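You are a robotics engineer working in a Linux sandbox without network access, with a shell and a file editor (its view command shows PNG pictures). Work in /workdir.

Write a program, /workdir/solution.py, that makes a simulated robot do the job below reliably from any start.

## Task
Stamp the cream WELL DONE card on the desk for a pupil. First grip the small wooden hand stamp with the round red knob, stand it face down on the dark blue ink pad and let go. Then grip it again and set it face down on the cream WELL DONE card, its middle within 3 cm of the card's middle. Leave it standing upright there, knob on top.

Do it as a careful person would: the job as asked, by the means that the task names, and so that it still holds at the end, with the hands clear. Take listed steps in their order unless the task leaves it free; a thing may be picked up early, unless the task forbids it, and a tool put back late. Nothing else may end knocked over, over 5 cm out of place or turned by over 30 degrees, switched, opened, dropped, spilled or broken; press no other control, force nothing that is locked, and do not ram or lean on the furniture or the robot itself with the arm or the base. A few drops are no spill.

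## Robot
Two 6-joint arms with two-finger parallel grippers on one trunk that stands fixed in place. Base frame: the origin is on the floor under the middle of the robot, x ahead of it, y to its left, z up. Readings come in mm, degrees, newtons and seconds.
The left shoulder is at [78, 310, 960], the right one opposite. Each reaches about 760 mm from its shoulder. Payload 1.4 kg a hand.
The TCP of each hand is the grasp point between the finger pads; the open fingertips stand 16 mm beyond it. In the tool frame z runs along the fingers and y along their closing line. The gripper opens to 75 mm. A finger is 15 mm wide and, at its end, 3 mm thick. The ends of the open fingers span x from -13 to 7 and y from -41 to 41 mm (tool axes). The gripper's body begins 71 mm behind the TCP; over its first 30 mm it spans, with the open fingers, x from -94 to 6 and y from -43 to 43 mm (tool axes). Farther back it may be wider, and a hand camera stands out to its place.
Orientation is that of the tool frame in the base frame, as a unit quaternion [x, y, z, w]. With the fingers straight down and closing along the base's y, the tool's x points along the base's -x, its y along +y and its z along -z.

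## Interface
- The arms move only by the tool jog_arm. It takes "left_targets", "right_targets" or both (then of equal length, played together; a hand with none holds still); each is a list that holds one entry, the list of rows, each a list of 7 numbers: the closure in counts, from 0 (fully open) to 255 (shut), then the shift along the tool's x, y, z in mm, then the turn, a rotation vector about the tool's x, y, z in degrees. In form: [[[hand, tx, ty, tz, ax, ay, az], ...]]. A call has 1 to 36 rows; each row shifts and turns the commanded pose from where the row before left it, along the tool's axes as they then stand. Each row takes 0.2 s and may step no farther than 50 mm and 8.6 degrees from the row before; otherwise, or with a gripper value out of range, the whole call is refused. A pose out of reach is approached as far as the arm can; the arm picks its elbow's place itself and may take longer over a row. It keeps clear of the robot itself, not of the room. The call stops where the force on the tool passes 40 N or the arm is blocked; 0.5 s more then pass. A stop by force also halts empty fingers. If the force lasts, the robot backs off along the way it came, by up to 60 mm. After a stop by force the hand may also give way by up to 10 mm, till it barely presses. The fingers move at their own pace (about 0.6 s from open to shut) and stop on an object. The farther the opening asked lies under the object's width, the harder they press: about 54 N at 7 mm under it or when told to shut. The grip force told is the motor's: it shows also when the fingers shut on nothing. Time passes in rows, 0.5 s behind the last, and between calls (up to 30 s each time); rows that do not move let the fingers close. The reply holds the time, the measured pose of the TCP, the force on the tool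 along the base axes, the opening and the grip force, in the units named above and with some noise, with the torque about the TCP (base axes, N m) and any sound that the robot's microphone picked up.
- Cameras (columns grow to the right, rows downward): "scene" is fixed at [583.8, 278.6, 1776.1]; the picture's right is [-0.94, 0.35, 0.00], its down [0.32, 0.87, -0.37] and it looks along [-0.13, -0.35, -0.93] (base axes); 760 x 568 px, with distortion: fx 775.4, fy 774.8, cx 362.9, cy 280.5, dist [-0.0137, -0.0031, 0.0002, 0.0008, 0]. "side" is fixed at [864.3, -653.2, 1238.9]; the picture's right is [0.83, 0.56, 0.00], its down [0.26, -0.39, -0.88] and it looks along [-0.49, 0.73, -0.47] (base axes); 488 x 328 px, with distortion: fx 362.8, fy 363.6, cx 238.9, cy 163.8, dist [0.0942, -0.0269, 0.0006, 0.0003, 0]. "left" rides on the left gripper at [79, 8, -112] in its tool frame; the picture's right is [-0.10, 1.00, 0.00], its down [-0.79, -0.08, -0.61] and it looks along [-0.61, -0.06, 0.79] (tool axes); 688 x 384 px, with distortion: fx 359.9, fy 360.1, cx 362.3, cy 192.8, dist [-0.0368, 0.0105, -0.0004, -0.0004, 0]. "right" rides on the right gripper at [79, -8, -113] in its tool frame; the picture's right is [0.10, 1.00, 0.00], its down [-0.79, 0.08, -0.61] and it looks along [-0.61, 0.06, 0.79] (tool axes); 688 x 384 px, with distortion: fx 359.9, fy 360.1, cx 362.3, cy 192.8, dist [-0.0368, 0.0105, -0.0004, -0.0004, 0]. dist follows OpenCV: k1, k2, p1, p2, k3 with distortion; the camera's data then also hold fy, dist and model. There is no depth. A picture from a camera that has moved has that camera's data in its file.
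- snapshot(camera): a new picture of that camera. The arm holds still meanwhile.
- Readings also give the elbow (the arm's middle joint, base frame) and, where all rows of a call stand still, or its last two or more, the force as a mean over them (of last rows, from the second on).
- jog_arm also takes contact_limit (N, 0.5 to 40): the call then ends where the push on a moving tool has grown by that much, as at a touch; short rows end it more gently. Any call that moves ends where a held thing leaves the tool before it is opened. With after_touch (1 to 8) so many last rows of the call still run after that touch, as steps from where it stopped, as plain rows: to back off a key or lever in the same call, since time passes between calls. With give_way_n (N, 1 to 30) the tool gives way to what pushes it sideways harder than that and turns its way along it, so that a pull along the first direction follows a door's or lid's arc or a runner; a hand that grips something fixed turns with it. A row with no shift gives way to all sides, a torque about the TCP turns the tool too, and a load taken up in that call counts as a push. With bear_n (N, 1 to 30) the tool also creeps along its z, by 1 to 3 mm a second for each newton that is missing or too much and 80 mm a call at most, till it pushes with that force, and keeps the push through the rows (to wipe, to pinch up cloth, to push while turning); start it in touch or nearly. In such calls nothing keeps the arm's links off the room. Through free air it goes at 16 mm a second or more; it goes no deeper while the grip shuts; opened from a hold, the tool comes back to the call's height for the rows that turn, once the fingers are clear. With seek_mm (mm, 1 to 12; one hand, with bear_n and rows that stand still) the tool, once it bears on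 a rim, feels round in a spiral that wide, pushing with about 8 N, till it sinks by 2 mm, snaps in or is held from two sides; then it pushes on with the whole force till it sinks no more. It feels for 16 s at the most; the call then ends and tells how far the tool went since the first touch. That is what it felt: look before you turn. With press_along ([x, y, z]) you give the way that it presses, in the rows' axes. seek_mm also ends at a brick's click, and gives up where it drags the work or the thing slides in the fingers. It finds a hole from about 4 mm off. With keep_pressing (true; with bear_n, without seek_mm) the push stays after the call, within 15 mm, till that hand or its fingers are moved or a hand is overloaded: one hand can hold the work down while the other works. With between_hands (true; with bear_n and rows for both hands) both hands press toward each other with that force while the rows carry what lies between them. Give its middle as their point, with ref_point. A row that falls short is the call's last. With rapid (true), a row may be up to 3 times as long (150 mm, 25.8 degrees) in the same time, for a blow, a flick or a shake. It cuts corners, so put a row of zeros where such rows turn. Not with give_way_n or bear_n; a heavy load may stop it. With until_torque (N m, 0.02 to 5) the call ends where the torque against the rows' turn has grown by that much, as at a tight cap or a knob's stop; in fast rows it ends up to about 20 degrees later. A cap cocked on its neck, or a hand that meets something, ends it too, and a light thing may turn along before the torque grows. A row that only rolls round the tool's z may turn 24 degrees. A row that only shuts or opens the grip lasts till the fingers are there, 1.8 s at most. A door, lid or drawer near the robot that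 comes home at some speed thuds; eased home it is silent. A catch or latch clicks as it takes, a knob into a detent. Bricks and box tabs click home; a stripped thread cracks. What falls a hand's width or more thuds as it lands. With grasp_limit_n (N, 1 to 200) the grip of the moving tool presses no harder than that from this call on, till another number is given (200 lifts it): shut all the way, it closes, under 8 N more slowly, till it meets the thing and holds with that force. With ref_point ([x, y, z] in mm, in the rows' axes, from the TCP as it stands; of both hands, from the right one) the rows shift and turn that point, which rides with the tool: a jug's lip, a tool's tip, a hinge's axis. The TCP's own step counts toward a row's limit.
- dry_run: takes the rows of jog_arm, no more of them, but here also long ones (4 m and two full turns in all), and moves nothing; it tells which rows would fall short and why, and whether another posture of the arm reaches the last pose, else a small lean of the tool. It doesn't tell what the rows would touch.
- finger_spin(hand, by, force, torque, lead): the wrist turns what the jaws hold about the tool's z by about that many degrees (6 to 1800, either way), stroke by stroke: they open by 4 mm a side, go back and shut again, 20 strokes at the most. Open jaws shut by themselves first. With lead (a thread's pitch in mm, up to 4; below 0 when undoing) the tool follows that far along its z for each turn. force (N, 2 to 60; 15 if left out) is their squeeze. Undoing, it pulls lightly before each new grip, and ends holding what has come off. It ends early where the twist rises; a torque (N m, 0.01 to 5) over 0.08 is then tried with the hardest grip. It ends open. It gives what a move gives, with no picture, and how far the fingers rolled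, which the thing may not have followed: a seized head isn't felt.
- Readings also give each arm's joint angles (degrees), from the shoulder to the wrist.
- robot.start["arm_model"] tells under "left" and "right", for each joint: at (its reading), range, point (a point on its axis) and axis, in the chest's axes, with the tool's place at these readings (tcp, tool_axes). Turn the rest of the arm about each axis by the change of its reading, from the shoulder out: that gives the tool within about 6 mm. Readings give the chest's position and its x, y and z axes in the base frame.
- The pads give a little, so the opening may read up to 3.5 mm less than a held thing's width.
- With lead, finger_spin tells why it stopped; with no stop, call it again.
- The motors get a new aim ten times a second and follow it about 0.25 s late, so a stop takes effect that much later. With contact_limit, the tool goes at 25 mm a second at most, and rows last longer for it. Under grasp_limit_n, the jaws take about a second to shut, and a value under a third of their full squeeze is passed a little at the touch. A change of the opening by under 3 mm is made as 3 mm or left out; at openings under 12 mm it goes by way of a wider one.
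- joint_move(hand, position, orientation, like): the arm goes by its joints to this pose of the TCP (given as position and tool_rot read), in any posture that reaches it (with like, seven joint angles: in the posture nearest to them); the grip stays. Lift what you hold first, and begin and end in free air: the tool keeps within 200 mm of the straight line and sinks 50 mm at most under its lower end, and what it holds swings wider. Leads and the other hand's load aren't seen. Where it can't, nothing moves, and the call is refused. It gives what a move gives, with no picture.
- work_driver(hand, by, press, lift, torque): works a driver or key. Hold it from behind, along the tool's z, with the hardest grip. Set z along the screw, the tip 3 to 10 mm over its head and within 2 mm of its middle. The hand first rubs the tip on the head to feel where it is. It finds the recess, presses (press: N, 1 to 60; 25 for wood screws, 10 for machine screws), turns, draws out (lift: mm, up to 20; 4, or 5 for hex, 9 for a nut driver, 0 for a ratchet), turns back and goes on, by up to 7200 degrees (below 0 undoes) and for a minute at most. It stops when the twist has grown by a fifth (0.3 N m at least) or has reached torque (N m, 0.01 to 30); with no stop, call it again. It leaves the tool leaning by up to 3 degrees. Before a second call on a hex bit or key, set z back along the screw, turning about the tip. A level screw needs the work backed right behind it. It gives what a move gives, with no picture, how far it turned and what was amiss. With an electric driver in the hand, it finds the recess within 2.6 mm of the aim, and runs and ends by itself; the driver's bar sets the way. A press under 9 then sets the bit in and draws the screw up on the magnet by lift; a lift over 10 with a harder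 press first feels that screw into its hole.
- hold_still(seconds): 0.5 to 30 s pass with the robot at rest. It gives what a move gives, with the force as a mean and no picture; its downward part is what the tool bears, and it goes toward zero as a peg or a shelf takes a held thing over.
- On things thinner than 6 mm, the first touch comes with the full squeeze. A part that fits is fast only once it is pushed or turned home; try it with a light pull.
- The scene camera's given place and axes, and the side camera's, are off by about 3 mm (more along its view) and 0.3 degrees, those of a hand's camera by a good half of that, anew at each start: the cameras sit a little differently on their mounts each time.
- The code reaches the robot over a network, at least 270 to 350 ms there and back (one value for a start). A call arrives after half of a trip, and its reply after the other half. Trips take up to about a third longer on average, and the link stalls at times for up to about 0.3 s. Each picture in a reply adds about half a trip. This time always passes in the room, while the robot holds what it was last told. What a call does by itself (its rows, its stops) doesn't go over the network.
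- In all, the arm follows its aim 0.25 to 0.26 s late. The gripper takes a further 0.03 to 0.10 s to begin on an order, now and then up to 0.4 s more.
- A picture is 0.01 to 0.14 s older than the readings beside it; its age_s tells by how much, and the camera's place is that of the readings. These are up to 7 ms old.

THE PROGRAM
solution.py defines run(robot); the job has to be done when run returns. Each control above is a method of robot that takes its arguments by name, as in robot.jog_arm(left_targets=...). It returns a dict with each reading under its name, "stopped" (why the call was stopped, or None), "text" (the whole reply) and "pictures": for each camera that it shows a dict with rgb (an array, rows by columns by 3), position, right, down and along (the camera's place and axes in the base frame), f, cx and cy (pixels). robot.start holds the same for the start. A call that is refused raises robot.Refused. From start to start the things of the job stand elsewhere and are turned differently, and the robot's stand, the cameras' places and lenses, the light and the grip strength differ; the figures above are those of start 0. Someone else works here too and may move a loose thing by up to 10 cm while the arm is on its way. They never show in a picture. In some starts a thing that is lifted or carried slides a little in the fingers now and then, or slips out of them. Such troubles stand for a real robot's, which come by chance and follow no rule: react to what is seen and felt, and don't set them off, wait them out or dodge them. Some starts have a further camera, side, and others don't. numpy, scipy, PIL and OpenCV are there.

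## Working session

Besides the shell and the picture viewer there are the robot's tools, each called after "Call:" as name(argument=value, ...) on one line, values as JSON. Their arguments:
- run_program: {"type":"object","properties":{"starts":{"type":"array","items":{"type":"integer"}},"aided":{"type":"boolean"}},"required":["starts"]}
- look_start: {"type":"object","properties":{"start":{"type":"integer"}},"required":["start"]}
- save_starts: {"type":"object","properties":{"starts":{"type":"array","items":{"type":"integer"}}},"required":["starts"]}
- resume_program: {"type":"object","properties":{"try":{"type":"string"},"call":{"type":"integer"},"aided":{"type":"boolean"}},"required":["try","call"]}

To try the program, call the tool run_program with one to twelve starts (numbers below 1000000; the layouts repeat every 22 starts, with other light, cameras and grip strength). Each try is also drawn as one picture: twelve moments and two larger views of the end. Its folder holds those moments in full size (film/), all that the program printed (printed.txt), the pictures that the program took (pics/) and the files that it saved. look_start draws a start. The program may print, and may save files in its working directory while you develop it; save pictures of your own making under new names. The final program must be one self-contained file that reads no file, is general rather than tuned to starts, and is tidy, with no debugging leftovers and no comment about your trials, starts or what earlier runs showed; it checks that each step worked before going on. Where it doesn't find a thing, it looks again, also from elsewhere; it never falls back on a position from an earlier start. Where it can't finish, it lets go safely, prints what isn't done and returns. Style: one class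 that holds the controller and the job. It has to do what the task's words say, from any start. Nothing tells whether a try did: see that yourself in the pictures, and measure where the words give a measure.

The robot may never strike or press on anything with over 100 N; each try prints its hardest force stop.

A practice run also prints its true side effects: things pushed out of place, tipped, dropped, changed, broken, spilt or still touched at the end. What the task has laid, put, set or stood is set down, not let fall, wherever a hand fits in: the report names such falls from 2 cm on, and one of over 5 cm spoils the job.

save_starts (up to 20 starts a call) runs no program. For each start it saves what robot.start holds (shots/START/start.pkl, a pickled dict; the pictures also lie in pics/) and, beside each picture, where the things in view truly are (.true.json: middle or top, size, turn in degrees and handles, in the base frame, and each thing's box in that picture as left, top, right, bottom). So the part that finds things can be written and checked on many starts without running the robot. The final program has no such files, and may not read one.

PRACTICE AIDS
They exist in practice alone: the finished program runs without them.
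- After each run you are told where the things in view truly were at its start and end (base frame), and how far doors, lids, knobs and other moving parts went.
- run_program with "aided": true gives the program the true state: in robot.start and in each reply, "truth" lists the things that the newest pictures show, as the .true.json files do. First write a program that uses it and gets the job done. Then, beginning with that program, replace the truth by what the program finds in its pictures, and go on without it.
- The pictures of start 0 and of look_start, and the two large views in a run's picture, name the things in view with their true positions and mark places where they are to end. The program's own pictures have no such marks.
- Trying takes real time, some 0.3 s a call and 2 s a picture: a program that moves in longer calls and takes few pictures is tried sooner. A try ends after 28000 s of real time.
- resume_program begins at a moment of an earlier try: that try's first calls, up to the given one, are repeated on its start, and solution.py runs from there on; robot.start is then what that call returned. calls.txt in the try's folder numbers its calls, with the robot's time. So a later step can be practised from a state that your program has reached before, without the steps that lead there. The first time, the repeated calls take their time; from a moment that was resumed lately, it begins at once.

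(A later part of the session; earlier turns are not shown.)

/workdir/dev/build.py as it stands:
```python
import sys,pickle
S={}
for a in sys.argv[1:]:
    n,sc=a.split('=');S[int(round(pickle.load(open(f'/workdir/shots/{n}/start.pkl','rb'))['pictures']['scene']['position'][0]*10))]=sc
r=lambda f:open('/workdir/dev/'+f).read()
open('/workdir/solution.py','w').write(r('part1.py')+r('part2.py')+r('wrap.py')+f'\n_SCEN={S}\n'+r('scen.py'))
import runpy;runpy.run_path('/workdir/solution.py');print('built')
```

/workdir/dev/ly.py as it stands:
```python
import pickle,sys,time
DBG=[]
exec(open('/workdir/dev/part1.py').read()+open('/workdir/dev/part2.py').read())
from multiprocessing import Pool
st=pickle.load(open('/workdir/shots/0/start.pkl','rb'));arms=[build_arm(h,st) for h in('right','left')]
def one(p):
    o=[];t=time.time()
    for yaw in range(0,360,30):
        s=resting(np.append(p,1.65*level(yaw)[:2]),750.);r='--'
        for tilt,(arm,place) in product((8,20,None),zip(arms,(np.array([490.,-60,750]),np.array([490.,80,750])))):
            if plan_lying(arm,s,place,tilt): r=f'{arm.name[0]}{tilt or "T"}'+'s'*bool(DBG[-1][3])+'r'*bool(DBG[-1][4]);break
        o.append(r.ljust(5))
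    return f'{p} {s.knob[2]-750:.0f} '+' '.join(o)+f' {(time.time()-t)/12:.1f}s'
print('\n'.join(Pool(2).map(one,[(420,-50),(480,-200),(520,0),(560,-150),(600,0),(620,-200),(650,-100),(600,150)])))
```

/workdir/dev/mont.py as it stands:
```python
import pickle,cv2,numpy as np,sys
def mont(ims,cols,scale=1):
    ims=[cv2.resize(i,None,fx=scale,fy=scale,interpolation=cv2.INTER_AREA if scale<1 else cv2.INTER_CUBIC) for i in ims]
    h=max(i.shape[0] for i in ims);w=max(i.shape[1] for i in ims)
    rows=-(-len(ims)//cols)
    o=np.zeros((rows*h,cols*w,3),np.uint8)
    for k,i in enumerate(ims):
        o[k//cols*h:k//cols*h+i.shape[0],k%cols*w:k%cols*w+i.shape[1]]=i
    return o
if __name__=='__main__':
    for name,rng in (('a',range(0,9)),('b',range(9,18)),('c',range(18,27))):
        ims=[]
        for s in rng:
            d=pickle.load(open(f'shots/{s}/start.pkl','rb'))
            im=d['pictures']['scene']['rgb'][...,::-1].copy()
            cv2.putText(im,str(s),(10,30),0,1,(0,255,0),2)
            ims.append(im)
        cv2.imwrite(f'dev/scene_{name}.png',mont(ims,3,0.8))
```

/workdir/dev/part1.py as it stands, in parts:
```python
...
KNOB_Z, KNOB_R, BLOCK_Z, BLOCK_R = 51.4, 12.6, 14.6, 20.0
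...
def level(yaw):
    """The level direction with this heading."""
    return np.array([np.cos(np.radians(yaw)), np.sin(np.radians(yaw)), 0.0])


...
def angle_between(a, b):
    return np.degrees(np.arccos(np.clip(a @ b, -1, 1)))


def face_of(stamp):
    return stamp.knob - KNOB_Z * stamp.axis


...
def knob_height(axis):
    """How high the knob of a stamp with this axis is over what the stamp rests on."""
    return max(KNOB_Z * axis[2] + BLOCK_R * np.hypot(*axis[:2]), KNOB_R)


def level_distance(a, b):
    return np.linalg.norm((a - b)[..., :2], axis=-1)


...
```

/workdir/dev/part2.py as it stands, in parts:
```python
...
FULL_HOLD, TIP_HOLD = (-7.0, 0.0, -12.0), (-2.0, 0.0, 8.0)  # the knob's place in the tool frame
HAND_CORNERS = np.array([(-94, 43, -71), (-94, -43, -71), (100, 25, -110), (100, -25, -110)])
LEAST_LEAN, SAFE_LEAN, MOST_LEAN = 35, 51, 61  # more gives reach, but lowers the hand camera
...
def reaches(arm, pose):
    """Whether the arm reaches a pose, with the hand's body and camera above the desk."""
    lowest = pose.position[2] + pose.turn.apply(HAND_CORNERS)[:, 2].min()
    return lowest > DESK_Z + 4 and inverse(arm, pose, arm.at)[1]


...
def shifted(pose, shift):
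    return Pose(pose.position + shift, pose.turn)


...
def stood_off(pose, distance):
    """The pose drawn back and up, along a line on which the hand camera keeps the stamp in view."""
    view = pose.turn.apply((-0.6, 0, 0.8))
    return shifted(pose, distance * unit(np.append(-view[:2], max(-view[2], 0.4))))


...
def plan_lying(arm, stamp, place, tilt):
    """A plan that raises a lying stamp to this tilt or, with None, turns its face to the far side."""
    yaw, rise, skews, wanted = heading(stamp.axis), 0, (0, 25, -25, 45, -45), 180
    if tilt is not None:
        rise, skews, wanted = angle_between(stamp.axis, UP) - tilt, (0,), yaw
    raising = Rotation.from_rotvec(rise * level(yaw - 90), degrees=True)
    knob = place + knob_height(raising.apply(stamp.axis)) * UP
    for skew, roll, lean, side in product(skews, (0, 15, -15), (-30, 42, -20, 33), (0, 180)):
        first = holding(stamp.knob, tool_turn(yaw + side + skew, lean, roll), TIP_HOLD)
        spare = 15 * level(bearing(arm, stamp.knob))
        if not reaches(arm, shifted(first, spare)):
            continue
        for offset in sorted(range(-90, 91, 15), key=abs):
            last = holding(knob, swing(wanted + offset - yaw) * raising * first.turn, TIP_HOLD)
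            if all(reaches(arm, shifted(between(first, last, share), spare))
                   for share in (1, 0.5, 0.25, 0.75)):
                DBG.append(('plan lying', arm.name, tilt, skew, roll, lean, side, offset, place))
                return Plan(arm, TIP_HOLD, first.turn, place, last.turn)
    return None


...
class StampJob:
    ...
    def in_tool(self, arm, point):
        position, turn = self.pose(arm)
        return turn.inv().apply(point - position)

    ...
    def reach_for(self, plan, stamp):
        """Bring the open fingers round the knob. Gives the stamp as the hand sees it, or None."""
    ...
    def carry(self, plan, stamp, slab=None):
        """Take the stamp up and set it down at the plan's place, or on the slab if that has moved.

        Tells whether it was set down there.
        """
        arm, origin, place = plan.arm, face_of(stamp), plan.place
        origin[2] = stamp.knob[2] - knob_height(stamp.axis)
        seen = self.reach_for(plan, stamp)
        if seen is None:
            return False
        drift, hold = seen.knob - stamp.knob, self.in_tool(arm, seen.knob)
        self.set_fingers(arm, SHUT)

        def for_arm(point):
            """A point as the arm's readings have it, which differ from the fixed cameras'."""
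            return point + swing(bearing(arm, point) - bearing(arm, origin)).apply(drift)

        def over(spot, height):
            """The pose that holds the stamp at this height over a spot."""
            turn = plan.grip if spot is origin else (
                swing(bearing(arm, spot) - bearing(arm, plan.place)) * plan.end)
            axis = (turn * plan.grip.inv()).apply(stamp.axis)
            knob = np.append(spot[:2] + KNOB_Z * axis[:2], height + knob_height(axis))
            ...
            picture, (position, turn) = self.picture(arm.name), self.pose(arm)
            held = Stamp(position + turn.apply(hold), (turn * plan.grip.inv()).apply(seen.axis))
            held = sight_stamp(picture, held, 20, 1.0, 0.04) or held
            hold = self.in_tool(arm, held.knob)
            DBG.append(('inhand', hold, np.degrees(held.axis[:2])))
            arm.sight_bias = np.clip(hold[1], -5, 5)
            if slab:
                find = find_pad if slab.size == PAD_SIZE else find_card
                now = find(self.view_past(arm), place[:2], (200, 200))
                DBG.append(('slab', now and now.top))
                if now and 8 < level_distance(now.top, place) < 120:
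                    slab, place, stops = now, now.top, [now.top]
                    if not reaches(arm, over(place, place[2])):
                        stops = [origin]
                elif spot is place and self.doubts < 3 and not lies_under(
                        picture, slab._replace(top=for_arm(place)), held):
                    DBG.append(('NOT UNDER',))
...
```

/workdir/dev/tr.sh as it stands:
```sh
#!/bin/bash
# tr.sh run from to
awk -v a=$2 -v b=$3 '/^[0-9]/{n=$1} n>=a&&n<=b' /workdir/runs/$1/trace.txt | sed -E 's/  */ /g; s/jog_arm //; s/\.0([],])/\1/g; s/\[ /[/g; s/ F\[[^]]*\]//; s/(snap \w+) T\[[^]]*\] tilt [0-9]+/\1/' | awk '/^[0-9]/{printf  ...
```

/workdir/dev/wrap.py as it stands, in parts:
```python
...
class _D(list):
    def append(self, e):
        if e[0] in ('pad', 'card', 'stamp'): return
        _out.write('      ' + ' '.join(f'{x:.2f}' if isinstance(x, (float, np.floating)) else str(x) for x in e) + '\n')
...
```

```bash
cd /workdir && sed -i 's/find(self.view_past(arm), place\[:2\], (200, 200))/find(self.view_past(arm))/' dev/part2.py && python3 - <<'E'
import glob,re,numpy as np,pickle
from scipy.spatial.transform import Rotation as R
np.set_printoptions(suppress=True,precision=1,linewidth=200)
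D=[]
for f in sorted(glob.glob('runs/0*/trace.txt')):
    try: log=pickle.load(open(f.replace('trace.txt','log.pkl'),'rb'))
    except: continue
    seen=[];i=0;hold=None;down=False
    for l in open(f):
        m=re.match(r'(\d+) (jog_arm|snap) (\w+)',l)
        if m:
            i=int(m[1])
            if m[3] in('left','right'): h=m[3]
            m=re.search(r' T\[([^]]*)\] tilt (\d+)',l)
            if m: T=np.array(eval(m[1]));tilt=int(m[2])
        def loc(d,p):
            b=np.arctan2(p[1]-(310 if h=='left' else -310),p[0]-78);return R.from_euler('z',-b).apply(d)[:2]
        if re.match(r'\s+plan',l): seen=[];down=False
        m=re.match(r'\s+seen \[([^]]*)\]',l)
        if m and tilt<5: k=np.array(m[1].split(),float);seen.append(loc(k-T,T))
        m=re.match(r'\s+inhand \[([^]]*)\]',l)
        if m: hold=np.array(m[1].split(),float)
        if re.match(r'\s+down',l) and seen and not down and hold is not None:
            down=True;r=log[i][2];k=r[h+'_position']+R.from_quat(r[h+'_tool_rot']).apply(hold)
            D.append([*seen[0],*seen[-1],*np.mean(seen,0),*loc(k-T,T)])
D=np.array(D);print(len(D),'mean',D.mean(0),'std',D.std(0))
for name,c in(('first',0),('last',2),('mean',4)):
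    for k in(1,.8,.6):
        e=D[:,6:]-k*D[:,c:c+2];n=np.linalg.norm(e,axis=1);print(name,k,e.mean(0),e.std(0),'rms %.1f max %.1f'%(np.sqrt((n**2).mean()),n.max()))
print(np.sort(np.linalg.norm(D[:,6:],axis=1))[-8:],np.sort(np.linalg.norm(D[:,2:4],axis=1))[-8:])
E
```

```text
62 mean [3.4 1.6 3.6 1.7 4.1 1.7 2.9 1.4] std [4.6 5.1 3.  5.5 3.3 4.9 2.8 5.2]
first 1 [-0.5 -0.2] [4.1 4.8] rms 6.3 max 17.6
first 0.8 [0.2 0.1] [3.4 4.4] rms 5.6 max 13.9
first 0.6 [0.9 0.4] [2.8 4.3] rms 5.2 max 11.1
last 1 [-0.7 -0.4] [2.9 4.1] rms 5.1 max 15.1
last 0.8 [ 0. -0.] [2.7 3.7] rms 4.6 max 11.9
last 0.6 [0.7 0.3] [2.5 3.7] rms 4.5 max 10.8
mean 1 [-1.2 -0.3] [2.8 3.6] rms 4.8 max 12.1
mean 0.8 [-0.4  0. ] [2.5 3.5] rms 4.3 max 10.1
mean 0.6 [0.4 0.4] [2.3 3.6] rms 4.3 max 10.6
[ 9.9 10.5 11.1 11.4 11.8 12.2 12.6 12.7] [10.9 11.  11.1 12.1 12.8 13.2 16.4 17.7]
```

```bash
cd /workdir/dev && python3 - <<'E'
s=open('part2.py').read()
def rep(a,b):
    global s
    assert s.count(a)==1,a
    s=s.replace(a,b)
rep('''        arm, origin, place = plan.arm, face_of(stamp), plan.place
        origin[2] = stamp.knob[2] - knob_height(stamp.axis)
        seen = self.reach_for(plan, stamp)
        if seen is None:
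            return False
        drift, hold = seen.knob - stamp.knob, self.in_tool(arm, seen.knob)
''','''        seen = self.reach_for(plan, stamp)
        if seen is None:
            return False
        arm, place, hold = plan.arm, plan.place, self.in_tool(plan.arm, seen.knob)
        drift = seen.knob - stamp.knob
        drift[:2] *= 17 / np.hypot(20, level_distance(seen.knob, stamp.knob))  # the rest is a move
        origin = seen.knob - drift - np.append(KNOB_Z * stamp.axis[:2], knob_height(stamp.axis))
''')
open('part2.py','w').write(s)
E
cd .. && python3 dev/build.py 14=tip:0 30=edge:90:38 31=blind:stamp 32=blind:pad 33=blind:card
```

```text
built
```

Call:
run_program(starts=[14,30,31,32,33], aided=true)

```text
start 14: the program ran to its end; ended at 153 s after 63 calls; force stops 0; side effects: teacher stamp tipped; picture: runs/015_start14/film.png
truly, at the start (base frame, mm): marking stamp middle [515.0, 167.0, 782.0], turned -118.0 degrees; ink pad middle [500.0, -72.0, 756.0], turned 25.0 degrees; award card middle [633.0, -2.0, 751.0], turned -2.0 degrees; specimen slide middle [415.0, 540.0, 751.0], turned -87.0 degrees; specimen slide middle [465.0, 540.0, 751.0], turned -86.0 degrees; specimen slide middle [515.0, 540.0, 751.0], turned -87.0 degrees; teaching clock minute hand middle [516.0, -380.0, 899.0], turned to -0.0 degrees (shut 0.0, open 360.0); teaching clock hour hand middle [522.0, -380.0, 887.0], turned to 0.0 degrees (shut 0.0, open 360.0); rechargeable battery middle [535.0, 390.0, 757.0], turned -2.0 degrees; recipe card in a pouch middle [430.0, 710.0, 751.0], turned -90.0 degrees; rechargeable battery middle [535.0, 358.0, 757.0], turned -5.0 degrees; teaching clock middle [535.0, -380.0, 857.0], turned -90.0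 degrees; rechargeable battery middle [535.0, 326.0, 757.0], turned -3.0 degrees; rechargeable battery middle [535.0, 294.0, 757.0], turned -2.0 degrees; rock drawer middle [549.0, -80.0, 645.0], slid to 0.0 (shut 0.0, open 336.0); microscope lamp switch middle [630.0, 485.0, 784.0], turned to 0.0 degrees (shut 0.0, open 24.0)
truly, at the end (base frame, mm): marking stamp middle [569.0, 138.0, 764.0], turned -118.0 degrees; ink pad middle [500.0, -72.0, 756.0], turned 25.0 degrees; award card middle [633.0, -2.0, 751.0], turned -2.0 degrees; teaching clock minute hand middle [516.0, -380.0, 899.0], turned to -0.0 degrees (shut 0.0, open 360.0); teaching clock hour hand middle [522.0, -380.0, 887.0], turned to 0.0 degrees (shut 0.0, open 360.0); teaching clock middle [535.0, -380.0, 857.0], turned -90.0 degrees; rechargeable battery middle [535.0, 326.0, 757.0], turned -3.0 degrees; rechargeable battery middle [535.0, 358.0, 757.0], turned -5.0 degrees; rechargeable battery middle [535.0, 294.0, 757.0], turned -2.0 degrees; rechargeable battery middle [535.0, 390.0, 757.0], turned -2.0 degrees; second charger spring contact middle [659.0, 307.0, 772.0], slid to -0.0 (shut 0.0, open 5.0); first charger spring contact middle [659.0, 353.0, 772.0], slid to -0.0 (shut 0.0, open 5.0)
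truly, parts that move: teaching clock minute hand turns from 0 (shut) to 360 (open) degrees: -0 at the start, -0 to -0 on the way, -0 at the end; teaching clock hour hand turns from 0 (shut) to 360 (open) degrees: 0 at the start, 0 to 0 on the way, 0 at the end; rock drawer slides from 0 (shut) to 336 (open) mm: 0 at the start, 0 to 0 on the way, 0 at the end; microscope lamp switch turns from 0 (shut) to 24 (open) degrees: 0 at the start, 0 to 0 on the way, 0 at the end; first charger spring contact slides from 0 (shut) to 5 (open) mm: -0 at the start, -0 to -0 on the way, -0 at the end; second charger spring contact slides from 0 (shut) to 5 (open) mm: -0 at the start, -0 to -0 on the way, -0 at the end; microscope stage slides from 0 (shut) to 10 (open) mm: -0 at the start, -0 to -0 on the way, -0 at the end
Not done: inking the stamp and standing it on the card, because the stamp would not come to stand on the pad.

start 30: the program crashed; ended at 9 s after 3 calls; force stops 0; side effects: none; picture: runs/015_start30/film.png
truly, at the start (base frame, mm): marking stamp middle [584.0, 214.0, 782.0], turned -122.0 degrees; ink pad middle [600.0, -190.0, 756.0], turned 123.0 degrees; award card middle [623.0, 10.0, 751.0], turned 18.0 degrees; specimen slide middle [415.0, 540.0, 751.0], turned -87.0 degrees; specimen slide middle [465.0, 540.0, 751.0], turned -86.0 degrees; specimen slide middle [515.0, 540.0, 751.0], turned -87.0 degrees; teaching clock minute hand middle [516.0, -380.0, 899.0], turned to -0.0 degrees (shut 0.0, open 360.0); teaching clock hour hand middle [522.0, -380.0, 887.0], turned to 0.0 degrees (shut 0.0, open 360.0); rechargeable battery middle [535.0, 390.0, 757.0], turned -2.0 degrees; recipe card in a pouch middle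 [430.0, 710.0, 751.0], turned -90.0 degrees; rechargeable battery middle [535.0, 358.0, 757.0], turned -5.0 degrees; teaching clock middle [535.0, -380.0, 857.0], turned -90.0 degrees; rechargeable battery middle [535.0, 326.0, 757.0], turned -3.0 degrees; rechargeable battery middle [535.0, 294.0, 757.0], turned -2.0 degrees; rock drawer middle [549.0, -80.0, 645.0], slid to 0.0 (shut 0.0, open 336.0); microscope lamp switch middle [630.0, 485.0, 784.0], turned to 0.0 degrees (shut 0.0, open 24.0)
truly, at the end (base frame, mm): marking stamp middle [584.0, 214.0, 782.0], turned -122.0 degrees; ink pad middle [600.0, -190.0, 756.0], turned 123.0 degrees; award card middle [623.0, 10.0, 751.0], turned 18.0 degrees; teaching clock minute hand middle [516.0, -380.0, 899.0], turned to -0.0 degrees (shut 0.0, open 360.0); teaching clock hour hand middle [522.0, -380.0, 887.0], turned to 0.0 degrees (shut 0.0, open 360.0); teaching clock middle [535.0, -380.0, 857.0], turned -90.0 degrees; rechargeable battery middle [535.0, 326.0, 757.0], turned -3.0 degrees; rechargeable battery middle [535.0, 358.0, 757.0], turned -5.0 degrees; specimen slide middle [415.0, 540.0, 751.0], turned -87.0 degrees; rechargeable battery middle [535.0, 294.0, 757.0], turned -2.0 degrees; rechargeable battery middle [535.0, 390.0, 757.0], turned -2.0 degrees; specimen slide middle [465.0, 540.0, 751.0], turned -86.0 degrees; specimen slide middle [515.0, 540.0, 751.0], turned -87.0 degrees; microscope lamp switch middle [630.0, 485.0, 784.0], turned to 0.0 degrees (shut 0.0, open 24.0); first charger spring contact middle [659.0, 353.0, 772.0], slid to -0.0 (shut 0.0, open 5.0); second charger spring contact middle [659.0, 307.0, 772.0], slid to -0.0 (shut 0.0, open 5.0)
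truly, parts that move: teaching clock minute hand turns from 0 (shut) to 360 (open) degrees: -0 at the start, -0 to -0 on the way, -0 at the end; teaching clock hour hand turns from 0 (shut) to 360 (open) degrees: 0 at the start, 0 to 0 on the way, 0 at the end; rock drawer slides from 0 (shut) to 336 (open) mm: 0 at the start, 0 to 0 on the way, 0 at the end; microscope lamp switch turns from 0 (shut) to 24 (open) degrees: 0 at the start, 0 to 0 on the way, 0 at the end; first charger spring contact slides from 0 (shut) to 5 (open) mm: -0 at the start, -0 to -0 on the way, -0 at the end; second charger spring contact slides from 0 (shut) to 5 (open) mm: -0 at the start, -0 to -0 on the way, -0 at the end
Traceback (most recent call last):
  File "solution.py", line 944, in run
    try: _run(p)
         ~~~~^^^
  File "solution.py", line 908, in run
    StampJob(robot).run()
    ~~~~~~~~~~~~~~~~~~~^^
  File "solution.py", line 971, in _scenario
    self.carry(plan_upright(self.arms, s, p), s); DBG.append(('SCENARIO SET',))
    ~~~~~~~~~~^^^^^^^^^^^^^^^^^^^^^^^^^^^^^^^^^^
  File "solution.py", line 792, in carry
    seen = self.reach_for(plan, stamp)
  File "solution.py", line 738, in reach_for
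    arm, hold = plan.arm, plan.hold + np.array([0, plan.arm.sight_bias, 0])
                ^^^^^^^^
AttributeError: 'NoneType' object has no attribute 'arm'

start 31: the program ran to its end; ended at 149 s after 82 calls; force stops 0; side effects: none; picture: runs/015_start31/film.png
truly, at the start (base frame, mm): marking stamp middle [629.0, 180.0, 782.0], turned 28.0 degrees; ink pad middle [601.0, -105.0, 756.0], turned 105.0 degrees; award card middle [467.0, -4.0, 751.0], turned 35.0 degrees; specimen slide middle [365.0, 540.0, 751.0], turned -87.0 degrees; teaching clock minute hand middle [466.0, -380.0, 899.0], turned to -0.0 degrees (shut 0.0, open 360.0); teaching clock hour hand middle [472.0, -380.0, 887.0], turned to 0.0 degrees (shut 0.0, open 360.0); specimen slide middle [415.0, 540.0, 751.0], turned -86.0 degrees; teaching clock middle [485.0, -380.0, 857.0], turned -90.0 degrees; specimen slide middle [465.0, 540.0, 751.0], turned -87.0 degrees; rechargeable battery middle [485.0, 390.0, 757.0], turned -2.0 degrees; rechargeable battery middle [485.0, 358.0, 757.0], turned -5.0 degrees; recipe card in a pouch middle [380.0, 710.0, 751.0], turned -90.0 degrees; rechargeable battery middle [485.0, 326.0, 757.0], turned -3.0 degrees; rock drawer middle [499.0, -80.0, 645.0], slid to 0.0 (shut 0.0, open 336.0); rechargeable battery middle [485.0, 294.0, 757.0], turned -2.0 degrees; microscope lamp switch middle [580.0, 485.0, 784.0], turned to 0.0 degrees (shut 0.0, open 24.0)
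truly, at the end (base frame, mm): marking stamp middle [466.0, 0.0, 783.0], turned 20.0 degrees; ink pad middle [602.0, -106.0, 756.0], turned 105.0 degrees; award card middle [469.0, -3.0, 751.0], turned 35.0 degrees; teaching clock minute hand middle [466.0, -380.0, 899.0], turned to -0.0 degrees (shut 0.0, open 360.0); teaching clock hour hand middle [472.0, -380.0, 887.0], turned to 0.0 degrees (shut 0.0, open 360.0); rechargeable battery middle [485.0, 326.0, 757.0], turned -3.0 degrees; rechargeable battery middle [485.0, 358.0, 757.0], turned -5.0 degrees; rechargeable battery middle [485.0, 294.0, 757.0], turned -2.0 degrees; rechargeable battery middle [485.0, 390.0, 757.0], turned -2.0 degrees; teaching clock middle [485.0, -380.0, 857.0], turned -90.0 degrees; specimen slide middle [365.0, 540.0, 751.0], turned -87.0 degrees; specimen slide middle [415.0, 540.0, 751.0], turned -86.0 degrees; specimen slide middle [465.0, 540.0, 751.0], turned -87.0 degrees; first charger spring contact middle [609.0, 353.0, 772.0], slid to -0.0 (shut 0.0, open 5.0); second charger spring contact middle [609.0, 307.0, 772.0], slid to -0.0 (shut 0.0, open 5.0); rock drawer middle [499.0, -80.0, 645.0], slid to 0.0 (shut 0.0, open 336.0)
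truly, parts that move: teaching clock minute hand turns from 0 (shut) to 360 (open) degrees: -0 at the start, -0 to -0 on the way, -0 at the end; teaching clock hour hand turns from 0 (shut) to 360 (open) degrees: 0 at the start, 0 to 0 on the way, 0 at the end; rock drawer slides from 0 (shut) to 336 (open) mm: 0 at the start, 0 to 0 on the way, 0 at the end; microscope lamp switch turns from 0 (shut) to 24 (open) degrees: 0 at the start, 0 to 0 on the way, 0 at the end; first charger spring contact slides from 0 (shut) to 5 (open) mm: -0 at the start, -0 to -0 on the way, -0 at the end; second charger spring contact slides from 0 (shut) to 5 (open) mm: -0 at the start, -0 to -0 on the way, -0 at the end; globe ball turns from 0 (shut) to 360 (open) degrees: 0 at the start, 0 to 0 on the way, 0 at the end; microscope stage slides from 0 (shut) to 10 (open) mm: -0 at the start, -0 to -0 on the way, -0 at the end
Done: the stamp was inked and stands upright on the card.

start 32: the program ran to its end; ended at 120 s after 65 calls; force stops 0; side effects: none; picture: runs/015_start32/film.png
truly, at the start (base frame, mm): marking stamp middle [553.0, 21.0, 782.0], turned 174.0 degrees; ink pad middle [618.0, -163.0, 756.0], turned 82.0 degrees; award card middle [406.0, -82.0, 751.0], turned -32.0 degrees; specimen slide middle [365.0, 440.0, 751.0], turned -87.0 degrees; specimen slide middle [415.0, 440.0, 751.0], turned -86.0 degrees; specimen slide middle [465.0, 440.0, 751.0], turned -87.0 degrees; recipe card in a pouch middle [380.0, 610.0, 751.0], turned -90.0 degrees; rechargeable battery middle [485.0, 290.0, 757.0], turned -2.0 degrees; rechargeable battery middle [485.0, 258.0, 757.0], turned -5.0 degrees; recipe card in a pouch middle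 [485.0, 610.0, 751.0], turned -90.0 degrees; microscope lamp switch middle [580.0, 385.0, 784.0], turned to 0.0 degrees (shut 0.0, open 24.0); teaching clock minute hand middle [466.0, -480.0, 899.0], turned to -0.0 degrees (shut 0.0, open 360.0); teaching clock hour hand middle [472.0, -480.0, 887.0], turned to 0.0 degrees (shut 0.0, open 360.0); rechargeable battery middle [485.0, 226.0, 757.0], turned -3.0 degrees; microscope stage middle [639.0, 430.0, 824.0], slid to -0.0 (shut 0.0, open 10.0); rechargeable battery middle [485.0, 194.0, 757.0], turned -2.0 degrees
truly, at the end (base frame, mm): marking stamp middle [406.0, -83.0, 783.0], turned 172.0 degrees; ink pad middle [618.0, -163.0, 756.0], turned 82.0 degrees; award card middle [411.0, -79.0, 751.0], turned -32.0 degrees; teaching clock minute hand middle [466.0, -480.0, 899.0], turned to -0.0 degrees (shut 0.0, open 360.0); specimen slide middle [365.0, 440.0, 751.0], turned -87.0 degrees; specimen slide middle [415.0, 440.0, 751.0], turned -86.0 degrees; teaching clock middle [485.0, -480.0, 857.0], turned -90.0 degrees; rechargeable battery middle [485.0, 290.0, 757.0], turned -2.0 degrees; rechargeable battery middle [485.0, 258.0, 757.0], turned -5.0 degrees; specimen slide middle [465.0, 440.0, 751.0], turned -87.0 degrees; rechargeable battery middle [485.0, 226.0, 757.0], turned -3.0 degrees; rechargeable battery middle [485.0, 194.0, 757.0], turned -2.0 degrees; microscope lamp switch middle [580.0, 385.0, 784.0], turned to 0.0 degrees (shut 0.0, open 24.0); recipe card in a pouch middle [380.0, 610.0, 751.0], turned -90.0 degrees; microscope stage middle [639.0, 430.0, 824.0], slid to -0.0 (shut 0.0, open 10.0); recipe card in a pouch middle [485.0, 610.0, 751.0], turned -90.0 degrees
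truly, parts that move: microscope lamp switch turns from 0 (shut) to 24 (open) degrees: 0 at the start, 0 to 0 on the way, 0 at the end; teaching clock minute hand turns from 0 (shut) to 360 (open) degrees: -0 at the start, -0 to -0 on the way, -0 at the end; teaching clock hour hand turns from 0 (shut) to 360 (open) degrees: 0 at the start, 0 to 0 on the way, 0 at the end; microscope stage slides from 0 (shut) to 10 (open) mm: -0 at the start, -0 to -0 on the way, -0 at the end; first charger spring contact slides from 0 (shut) to 5 (open) mm: -0 at the start, -0 to -0 on the way, -0 at the end; rock drawer slides from 0 (shut) to 336 (open) mm: 0 at the start, 0 to 0 on the way, 0 at the end; second charger spring contact slides from 0 (shut) to 5 (open) mm: -0 at the start, -0 to -0 on the way, -0 at the end; globe ball turns from 0 (shut) to 360 (open) degrees: 0 at the start, 0 to 0 on the way, 0 at the end
Done: the stamp was inked and stands upright on the card.

start 33: the program ran to its end; ended at 103 s after 60 calls; force stops 0; side effects: none; picture: runs/015_start33/film.png
truly, at the start (base frame, mm): marking stamp middle [487.0, 112.0, 782.0], turned -88.0 degrees; ink pad middle [571.0, -195.0, 756.0], turned 77.0 degrees; award card middle [448.0, -38.0, 751.0], turned -53.0 degrees; specimen slide middle [415.0, 490.0, 751.0], turned -87.0 degrees; specimen slide middle [465.0, 490.0, 751.0], turned -86.0 degrees; specimen slide middle [515.0, 490.0, 751.0], turned -87.0 degrees; teaching clock minute hand middle [516.0, -430.0, 899.0], turned to -0.0 degrees (shut 0.0, open 360.0); recipe card in a pouch middle [430.0, 660.0, 751.0], turned -90.0 degrees; teaching clock hour hand middle [522.0, -430.0, 887.0], turned to 0.0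 degrees (shut 0.0, open 360.0); rechargeable battery middle [535.0, 340.0, 757.0], turned -2.0 degrees; rechargeable battery middle [535.0, 308.0, 757.0], turned -5.0 degrees; teaching clock middle [535.0, -430.0, 857.0], turned -90.0 degrees; rechargeable battery middle [535.0, 276.0, 757.0], turned -3.0 degrees; rechargeable battery middle [535.0, 244.0, 757.0], turned -2.0 degrees; microscope lamp switch middle [630.0, 435.0, 784.0], turned to 0.0 degrees (shut 0.0, open 24.0); recipe card in a pouch middle [535.0, 660.0, 751.0], turned -90.0 degrees
truly, at the end (base frame, mm): marking stamp middle [452.0, -42.0, 783.0], turned -99.0 degrees; ink pad middle [571.0, -195.0, 756.0], turned 77.0 degrees; award card middle [450.0, -36.0, 751.0], turned -53.0 degrees; specimen slide middle [415.0, 490.0, 751.0], turned -87.0 degrees; specimen slide middle [465.0, 490.0, 751.0], turned -86.0 degrees; rechargeable battery middle [535.0, 340.0, 757.0], turned -2.0 degrees; rechargeable battery middle [535.0, 308.0, 757.0], turned -5.0 degrees; teaching clock minute hand middle [516.0, -430.0, 899.0], turned to -0.0 degrees (shut 0.0, open 360.0); rechargeable battery middle [535.0, 276.0, 757.0], turned -3.0 degrees; teaching clock hour hand middle [522.0, -430.0, 887.0], turned to 0.0 degrees (shut 0.0, open 360.0); rechargeable battery middle [535.0, 244.0, 757.0], turned -2.0 degrees; specimen slide middle [515.0, 490.0, 751.0], turned -87.0 degrees; teaching clock middle [535.0, -430.0, 857.0], turned -90.0 degrees; microscope lamp switch middle [630.0, 435.0, 784.0], turned to 0.0 degrees (shut 0.0, open 24.0); recipe card in a pouch middle [430.0, 660.0, 751.0], turned -90.0 degrees; first charger spring contact middle [659.0, 303.0, 772.0], slid to -0.0 (shut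 0.0, open 5.0)
truly, parts that move: teaching clock minute hand turns from 0 (shut) to 360 (open) degrees: -0 at the start, -0 to -0 on the way, -0 at the end; teaching clock hour hand turns from 0 (shut) to 360 (open) degrees: 0 at the start, 0 to 0 on the way, 0 at the end; microscope lamp switch turns from 0 (shut) to 24 (open) degrees: 0 at the start, 0 to 0 on the way, 0 at the end; first charger spring contact slides from 0 (shut) to 5 (open) mm: -0 at the start, -0 to -0 on the way, -0 at the end; rock drawer slides from 0 (shut) to 336 (open) mm: 0 at the start, 0 to 0 on the way, 0 at the end; second charger spring contact slides from 0 (shut) to 5 (open) mm: -0 at the start, -0 to -0 on the way, -0 at the end; globe ball turns from 0 (shut) to 360 (open) degrees: 0 at the start, 0 to 0 on the way, 0 at the end
Done: the stamp was inked and stands upright on the card.
```

```bash
cd /workdir && python3 dev/rep.py 015 | cut -c1-330; dev/tr.sh 015_start14 19 40 | cut -c1-190; cd dev; python3 - <<'E'
import pickle,cv2
from mont import mont
L=pickle.load(open('/workdir/runs/015_start14/log.pkl','rb'));ims=[]
for i,(n,kw,r) in enumerate(L):
    if n=='snapshot' and kw['camera'] in('left','right') and 19<i and len(ims)<4:
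        im=r['pictures'][kw['camera']]['rgb'][::-1,::-1,::-1].copy();cv2.putText(im,str(i),(5,25),0,.8,(0,255,0),2);ims.append(im)
cv2.imwrite('m.png',mont(ims,2,0.7))
E
```

```text
015_start14 153s 64 13:gripL g12 t0 | 16:rel hi0 dz0 t95>95 ard154 END 154 95 'inking the stamp and standing it on the card, because the stamp would not come to stand on the pad.\n'
015_start30 9s 4  END 208 0 "m.sight_bias, 0])\n                ^^^^^^^^\nAttributeError: 'NoneType' object has no attribute 'arm'\n"
015_start31 147s 83 26:gripL g23 t2 | 38:rel hi33 dz1 t2>0 pad1 | 61:gripR g23 t1 | 74:rel hi35 dz1 t1>0 ard4 END 4 0 'ok'
015_start32 120s 66 19:gripR g23 t0 | 29:rel hi36 dz0 t0>0 pad3 | 49:gripR g23 t1 | 62:rel hi34 dz1 t0>0 ard6 END 6 0 'ok'
015_start33 101s 61 10:gripR g23 t1 | 23:rel hi36 dz0 t1>0 pad11 | 42:gripR g22 t0 | 52:rel hi31 dz1 t1>0 ard6 END 6 0 'ok'

19 snap scene survey [569.8 143.2 801.4] 0.00 0.00 [498. -68. 762.] [630. 4. 752.] plan left 35 [498. -68. 762.]
20 left 17r t43.5 p[491.5, 164.8, 847.4] gap 58.7 0.0 T[569, 138, 764] tilt 95 
21 snap left sight 0.57 seen None None None
22 left 17r t48.5 p[284, 329.5, 995.1] gap 58.7 0.0 T[569, 138, 764] tilt 95 
23 snap scene survey [582. 133.5 765.4] 95.00 -26.68 [498. -68. 762.] [630. 4. 752.]
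24 snap scene
25 snap scene plan lying left None 0 0 42 0 60 [484. 80. 750.]
26 left 19r t57.8 p[500.7, 174.8, 825.2] gap 58.7 0.1 T[569, 138, 764] tilt 95 
27 snap left sight 0.02 seen None None None
28 left 18r t63.0 p[285.6, 330.9, 999.2] gap 58.7 0.1 T[569, 138, 764] tilt 95 
29 snap scene survey [569.8 143.2 801.4] 0.00 0.00 [498. -68. 762.] [630. 4. 752.] plan left 35 [498. -68. 762.]
30 left 17r t68.7 p[494.3, 166, 849.4] gap 58.7 0.0 T[569, 138, 764] tilt 95 
31 snap left sight 0.56 seen None None None
32 left 17r t74.1 p[285.4, 330.3, 996.1] gap 58.7 0.0 T[569, 138, 764] tilt 95 
33 snap scene survey [582.1 133.5 765.4] 95.00 -26.50 [498. -68. 762.] [630. 4. 752.]
34 snap scene
35 snap scene plan lying left None 0 0 42 0 60 [484. 80. 750.]
36 left 19r t83.1 p[498.3, 173.1, 825.2] gap 58.7 0.1 T[569, 138, 764] tilt 95 
37 snap left seen None None None
38 left 19r t88.2 p[286.7, 331.3, 997.8] gap 58.7 0.1 T[569, 138, 764] tilt 95 
39 snap scene survey [569.8 143.2 801.4] 0.00 0.00 [498. -68. 762.] [630. 4. 752.] plan left 35 [498. -68. 762.]
40 left 17r t93.8 p[496.2, 167.2, 848.7] gap 58.7 0.0 T[569, 138, 764] tilt 95 
```

View /workdir/dev/m.png

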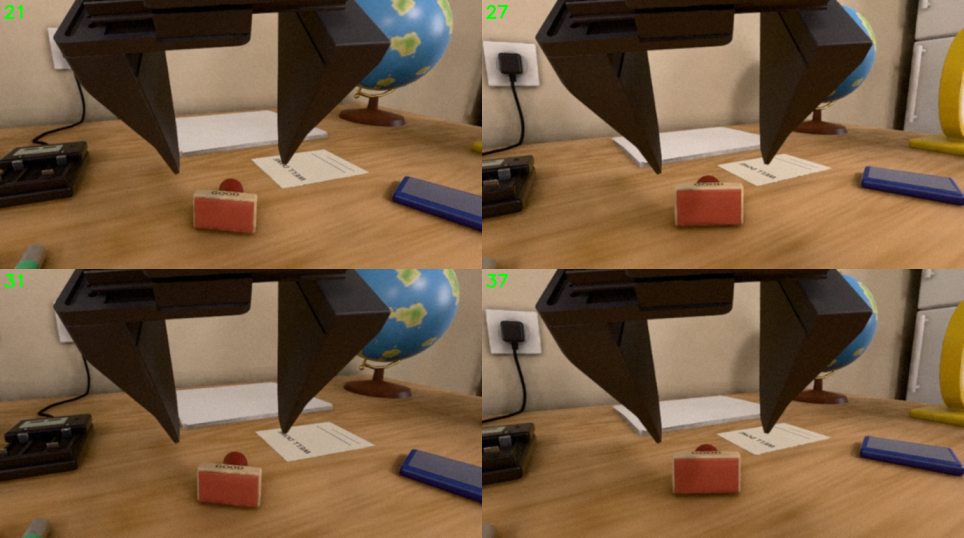

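```bash
cd /workdir/dev && export OMP_NUM_THREADS=1; python3 - <<'E'
s=open('part2.py').read()
def rep(a,b):
    global s
    assert s.count(a)==1,a
    s=s.replace(a,b)
rep('''(0, 15, -15), (-30, 42, -20, 33), (0, 180)):''','''(0, 15, -15), (-30, 42, -20, 33, 15), (0, 180)):''')
rep('''        if not reaches(arm, shifted(first, spare)):
''','''        behind_block = angle_between(first.turn.apply(HAND_VIEW), stamp.axis) < 42
        if behind_block or not reaches(arm, shifted(first, spare)):
''')
rep("pose.turn.apply((-0.6, 0, 0.8))","pose.turn.apply(HAND_VIEW)")
rep('''HAND_CORNERS = np''','''HAND_VIEW = (-0.6, 0.0, 0.8)  # from the hand camera to the fingertips
HAND_CORNERS = np''')
open('part2.py','w').write(s)
s=open('ly.py').read().replace('np.append(p,1.65*level(yaw)[:2])','np.append(p,yaw)');open('ly.py','w').write(s)
E
python3 ly.py; cd ..; python3 dev/build.py 14=tip:0 29=edge:90:38
```

```text
(420, -50) 15 rTsr  l8r   l8    r8r   r8    r8    r8    r8r   r8    r8    r8    r8    0.3s
(480, -200) 15 rTsr  rTsr  r8r   r8    r8    r8    r8    r8r   r8    r8    r8    r8r   0.3s
(520, 0) 15 rTsr  rTs   l8r   l8    r8r   r8    r8    r8r   r8    r8    r8r   rTr   0.5s
(560, -150) 15 rTsr  rTsr  rTs   r8r   r8    r8    r8    r8r   r8    r8    r8r   rTsr  0.5s
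(600, 0) 15 rTs   rTsr  rTs   l8r   l8    r8r   r8    r8r   r8    r8r   rTsr  rTr   0.8s
(620, -200) 15 rTs   rTs   rTsr  r20r  r8r   r8    r8    r8r   r8    r8r   r20r  rTs   0.6s
(650, -100) 15 rTs   rTs   rTs   rTsr  rTsr  r8r   r8    r8r   r8r   rTsr  rTs   rTs   0.9s
(600, 150) 15 lTs   lTsr  l20r  l8r   l8    l8    l8    l8    l8r   l20r  lTsr  lTs   1.2s
built
```

Call:
run_program(starts=[14,29], aided=true)

```text
start 14: the program ran to its end; ended at 293 s after 138 calls; force stops 0; side effects: none; picture: runs/016_start14/film.png
truly, at the start (base frame, mm): marking stamp middle [515.0, 167.0, 782.0], turned -118.0 degrees; ink pad middle [500.0, -72.0, 756.0], turned 25.0 degrees; award card middle [633.0, -2.0, 751.0], turned -2.0 degrees; specimen slide middle [415.0, 540.0, 751.0], turned -87.0 degrees; specimen slide middle [465.0, 540.0, 751.0], turned -86.0 degrees; specimen slide middle [515.0, 540.0, 751.0], turned -87.0 degrees; teaching clock minute hand middle [516.0, -380.0, 899.0], turned to -0.0 degrees (shut 0.0, open 360.0); teaching clock hour hand middle [522.0, -380.0, 887.0], turned to 0.0 degrees (shut 0.0, open 360.0); rechargeable battery middle [535.0, 390.0, 757.0], turned -2.0 degrees; recipe card in a pouch middle [430.0, 710.0, 751.0], turned -90.0 degrees; rechargeable battery middle [535.0, 358.0, 757.0], turned -5.0 degrees; teaching clock middle [535.0, -380.0, 857.0], turned -90.0 degrees; rechargeable battery middle [535.0, 326.0, 757.0], turned -3.0 degrees; rechargeable battery middle [535.0, 294.0, 757.0], turned -2.0 degrees; rock drawer middle [549.0, -80.0, 645.0], slid to 0.0 (shut 0.0, open 336.0); microscope lamp switch middle [630.0, 485.0, 784.0], turned to 0.0 degrees (shut 0.0, open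 24.0)
truly, at the end (base frame, mm): marking stamp middle [501.0, -71.0, 794.0], turned 3.0 degrees; ink pad middle [501.0, -71.0, 756.0], turned 25.0 degrees; award card middle [633.0, -2.0, 751.0], turned -2.0 degrees; teaching clock minute hand middle [516.0, -380.0, 899.0], turned to -0.0 degrees (shut 0.0, open 360.0); teaching clock hour hand middle [522.0, -380.0, 887.0], turned to 0.0 degrees (shut 0.0, open 360.0); teaching clock middle [535.0, -380.0, 857.0], turned -90.0 degrees; rechargeable battery middle [535.0, 326.0, 757.0], turned -3.0 degrees; rechargeable battery middle [535.0, 358.0, 757.0], turned -5.0 degrees; rechargeable battery middle [535.0, 294.0, 757.0], turned -2.0 degrees; rechargeable battery middle [535.0, 390.0, 757.0], turned -2.0 degrees; first charger spring contact middle [659.0, 353.0, 772.0], slid to -0.0 (shut 0.0, open 5.0); second charger spring contact middle [659.0, 307.0, 772.0], slid to -0.0 (shut 0.0, open 5.0)
truly, parts that move: teaching clock minute hand turns from 0 (shut) to 360 (open) degrees: -0 at the start, -0 to -0 on the way, -0 at the end; teaching clock hour hand turns from 0 (shut) to 360 (open) degrees: 0 at the start, 0 to 0 on the way, 0 at the end; rock drawer slides from 0 (shut) to 336 (open) mm: 0 at the start, 0 to 0 on the way, 0 at the end; microscope lamp switch turns from 0 (shut) to 24 (open) degrees: 0 at the start, 0 to 0 on the way, 0 at the end; second charger spring contact slides from 0 (shut) to 5 (open) mm: -0 at the start, -0 to -0 on the way, -0 at the end; first charger spring contact slides from 0 (shut) to 5 (open) mm: -0 at the start, -0 to -0 on the way, -0 at the end; microscope stage slides from 0 (shut) to 10 (open) mm: -0 at the start, -0 to -0 on the way, -0 at the end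; globe ball turns from 0 (shut) to 360 (open) degrees: 0 at the start, 0 to 0 on the way, 0 at the end
Not done: inking the stamp and standing it on the card, because the stamp would not come to stand on the pad.

start 29: the program ran to its end; ended at 266 s after 104 calls; force stops 0; side effects: none; picture: runs/016_start29/film.png
truly, at the start (base frame, mm): marking stamp middle [467.0, 108.0, 782.0], turned -73.0 degrees; ink pad middle [612.0, -99.0, 756.0], turned 168.0 degrees; award card middle [470.0, -60.0, 751.0], turned 141.0 degrees; specimen slide middle [365.0, 540.0, 751.0], turned -87.0 degrees; specimen slide middle [415.0, 540.0, 751.0], turned -86.0 degrees; specimen slide middle [465.0, 540.0, 751.0], turned -87.0 degrees; rechargeable battery middle [485.0, 390.0, 757.0], turned -2.0 degrees; teaching clock minute hand middle [466.0, -380.0, 899.0], turned to -0.0 degrees (shut 0.0, open 360.0); teaching clock hour hand middle [472.0, -380.0, 887.0], turned to 0.0 degrees (shut 0.0, open 360.0); rechargeable battery middle [485.0, 358.0, 757.0], turned -5.0 degrees; rechargeable battery middle [485.0, 326.0, 757.0], turned -3.0 degrees; teaching clock middle [485.0, -380.0, 857.0], turned -90.0 degrees; rechargeable battery middle [485.0, 294.0, 757.0], turned -2.0 degrees; recipe card in a pouch middle [380.0, 710.0, 751.0], turned -90.0 degrees; microscope lamp switch middle [580.0, 485.0, 784.0], turned to 0.0 degrees (shut 0.0, open 24.0); rock drawer middle [499.0, -80.0, 645.0], slid to 0.0 (shut 0.0, open 336.0)
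truly, at the end (base frame, mm): marking stamp middle [606.0, -146.0, 789.0], turned -113.0 degrees; ink pad middle [612.0, -99.0, 756.0], turned 168.0 degrees; award card middle [470.0, -60.0, 751.0], turned 141.0 degrees; teaching clock minute hand middle [466.0, -380.0, 899.0], turned to -0.0 degrees (shut 0.0, open 360.0); teaching clock hour hand middle [472.0, -380.0, 887.0], turned to 0.0 degrees (shut 0.0, open 360.0); teaching clock middle [485.0, -380.0, 857.0], turned -90.0 degrees; rechargeable battery middle [485.0, 326.0, 757.0], turned -3.0 degrees; rechargeable battery middle [485.0, 358.0, 757.0], turned -5.0 degrees; rechargeable battery middle [485.0, 294.0, 757.0], turned -2.0 degrees; rechargeable battery middle [485.0, 390.0, 757.0], turned -2.0 degrees; specimen slide middle [365.0, 540.0, 751.0], turned -87.0 degrees; specimen slide middle [415.0, 540.0, 751.0], turned -86.0 degrees; specimen slide middle [465.0, 540.0, 751.0], turned -87.0 degrees; second charger spring contact middle [609.0, 307.0, 772.0], slid to -0.0 (shut 0.0, open 5.0); first charger spring contact middle [609.0, 353.0, 772.0], slid to -0.0 (shut 0.0, open 5.0); microscope lamp switch middle [580.0, 485.0, 784.0], turned to 0.0 degrees (shut 0.0, open 24.0)
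truly, parts that move: teaching clock minute hand turns from 0 (shut) to 360 (open) degrees: -0 at the start, -0 to -0 on the way, -0 at the end; teaching clock hour hand turns from 0 (shut) to 360 (open) degrees: 0 at the start, 0 to 0 on the way, 0 at the end; microscope lamp switch turns from 0 (shut) to 24 (open) degrees: 0 at the start, 0 to 0 on the way, 0 at the end; rock drawer slides from 0 (shut) to 336 (open) mm: 0 at the start, 0 to 0 on the way, 0 at the end; second charger spring contact slides from 0 (shut) to 5 (open) mm: -0 at the start, -0 to -0 on the way, -0 at the end; first charger spring contact slides from 0 (shut) to 5 (open) mm: -0 at the start, -0 to -0 on the way, -0 at the end; globe ball turns from 0 (shut) to 360 (open) degrees: 0 at the start, 0 to 0 on the way, 0 at the end
Not done: inking the stamp and standing it on the card, because the stamp would not come to stand on the pad.
```

```bash
cd /workdir && python3 dev/rep.py 016 | cut -c1-420; grep -E "survey|plan" runs/016_start14/trace.txt | sed -E 's/ +/ /g' | cut -c1-52 | paste - - ; dev/tr.sh 016_start29 26 46 | cut -c1-150; cd dev; python3 - <<'E'
import pickle,cv2
from mont import mont
L=pickle.load(open('/workdir/runs/016_start29/log.pkl','rb'));ims=[]
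for i,(n,kw,r) in enumerate(L):
    if n=='snapshot' and kw['camera'] in('left','right') and 27<i and len(ims)<2:
        im=r['pictures'][kw['camera']]['rgb'][::-1,::-1,::-1].copy();cv2.putText(im,str(i),(5,25),0,.8,(0,255,0),2);ims.append(im)
cv2.imwrite('m.png',mont(ims,2,0.7))
E
```

```text
016_start14 293s 139 13:gripL g12 t0 | 16:rel hi0 dz0 t95>95 ard154 | 28:STAMP+15 | 37:STAMP+18 | 46:STAMP+17 | 55:STAMP+16 | 64:STAMP+15 | 73:STAMP+13 | 75:STAMP+36 | 83:gripL g14 t72 | 92:rel hi35 dz14 t73>95 pad174 | 106:gripR g24 t95 | 113:rel hi32 dz5 t14>0 pad96 | 125:gripR g23 t1 | 135:rel hi33 dz0 t1>0 pad0 END 149 0 'inking the stamp and standing it on the card, because the stamp would not come to stand on t
016_start29 266s 105 10:gripR g22 t1 | 18:rel hi32 dz4 t0>24 pad46 END 161 21 'inking the stamp and standing it on the card, because the stamp would not come to stand on the pad.\n'
 survey [512.3 170.9 801.4] 0.00 0.00 [498. -68. 762	 plan left 35 [512.3 170.9 750. ]
 survey [569.8 143.2 801.4] 0.00 0.00 [498. -68. 762	 plan left 35 [498. -68. 762.]
 survey [581.8 133.7 765.4] 95.00 -32.30 [498. -68. 	 plan lying left None 45 0 42 0 15 [484. 80. 750.]
 survey [596.8 129. 765.4] 95.00 -24.97 [498. -68. 7	 plan lying left None 45 0 42 0 15 [488. 84. 750.]
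 survey [614.7 129.1 765.4] 95.00 -19.21 [498. -68. 	 plan lying left None 45 0 42 0 15 [496. 112. 750.]
 survey [632.6 129.1 765.4] 95.00 -16.07 [498. -68. 	 plan lying left None 45 0 42 0 30 [516. 156. 750.]
 survey [649.4 132.8 765.4] 95.00 -8.33 [498. -68. 7	 plan lying left None 45 -15 42 0 45 [520. 160. 750.
 survey [665.6 133.5 765.4] 95.00 -5.81 [498. -68. 7	 plan lying left None 45 -15 42 0 45 [520. 160. 750.
 survey [426.7 98.3 765.4] 95.00 -175.83 [498. -68. 	 plan lying right 8 0 0 42 180 -75 [476. 24. 750.]
 survey [476.8 25.4 801.4] 0.00 0.00 [498. -68. 762.	 plan right 35 [498. -68. 762.]

26 right 29r t58.2 p[617.4, -192, 882.5] gap 58.3 0.0 T[606, -146, 789] tilt 21 
27 snap right sight 0.54 seen None None None
28 right 29r t66.0 p[284.4, -330.7, 995.3] gap 58.3 0.1 T[606, -146, 789] tilt 21 
29 snap scene
30 snap side
31 snap scene
32 right 7r t71.8 p[264.9, -203.7, 995.6] gap 58.3 0.2 T[606, -146, 789] tilt 21 
33 snap scene survey [633.9 -171.9 765.4] 95.00 -62.59 [624. -102. 762.] [480. -62. 752.]
34 snap scene
35 snap scene plan lying right None 0 -15 -30 180 90 [536. -160. 750.]
36 right 9r t78.3 p[284.3, -331.3, 995.5] gap 58.3 0.0 T[606, -146, 789] tilt 21 
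37 right 29r t85.0 p[617.6, -190.5, 884.2] gap 58.3 0.0 T[606, -146, 789] tilt 21 
38 snap right sight 0.54 seen None None None
39 right 29r t92.7 p[284.6, -330.8, 995.4] gap 58.3 0.2 T[606, -146, 789] tilt 21 
40 snap scene
41 snap side
42 snap scene survey [633.4 -172.4 765.4] 95.00 -63.65 [624. -102. 762.] [480. -62. 752.]
43 snap scene
44 snap scene plan lying right None 0 -15 -30 180 90 [536. -160. 750.]
45 right 29r t107.3 p[615.3, -192.8, 884.3] gap 58.3 0.0 T[606, -146, 789] tilt 21 
46 snap right sight 0.54 seen None None None
```

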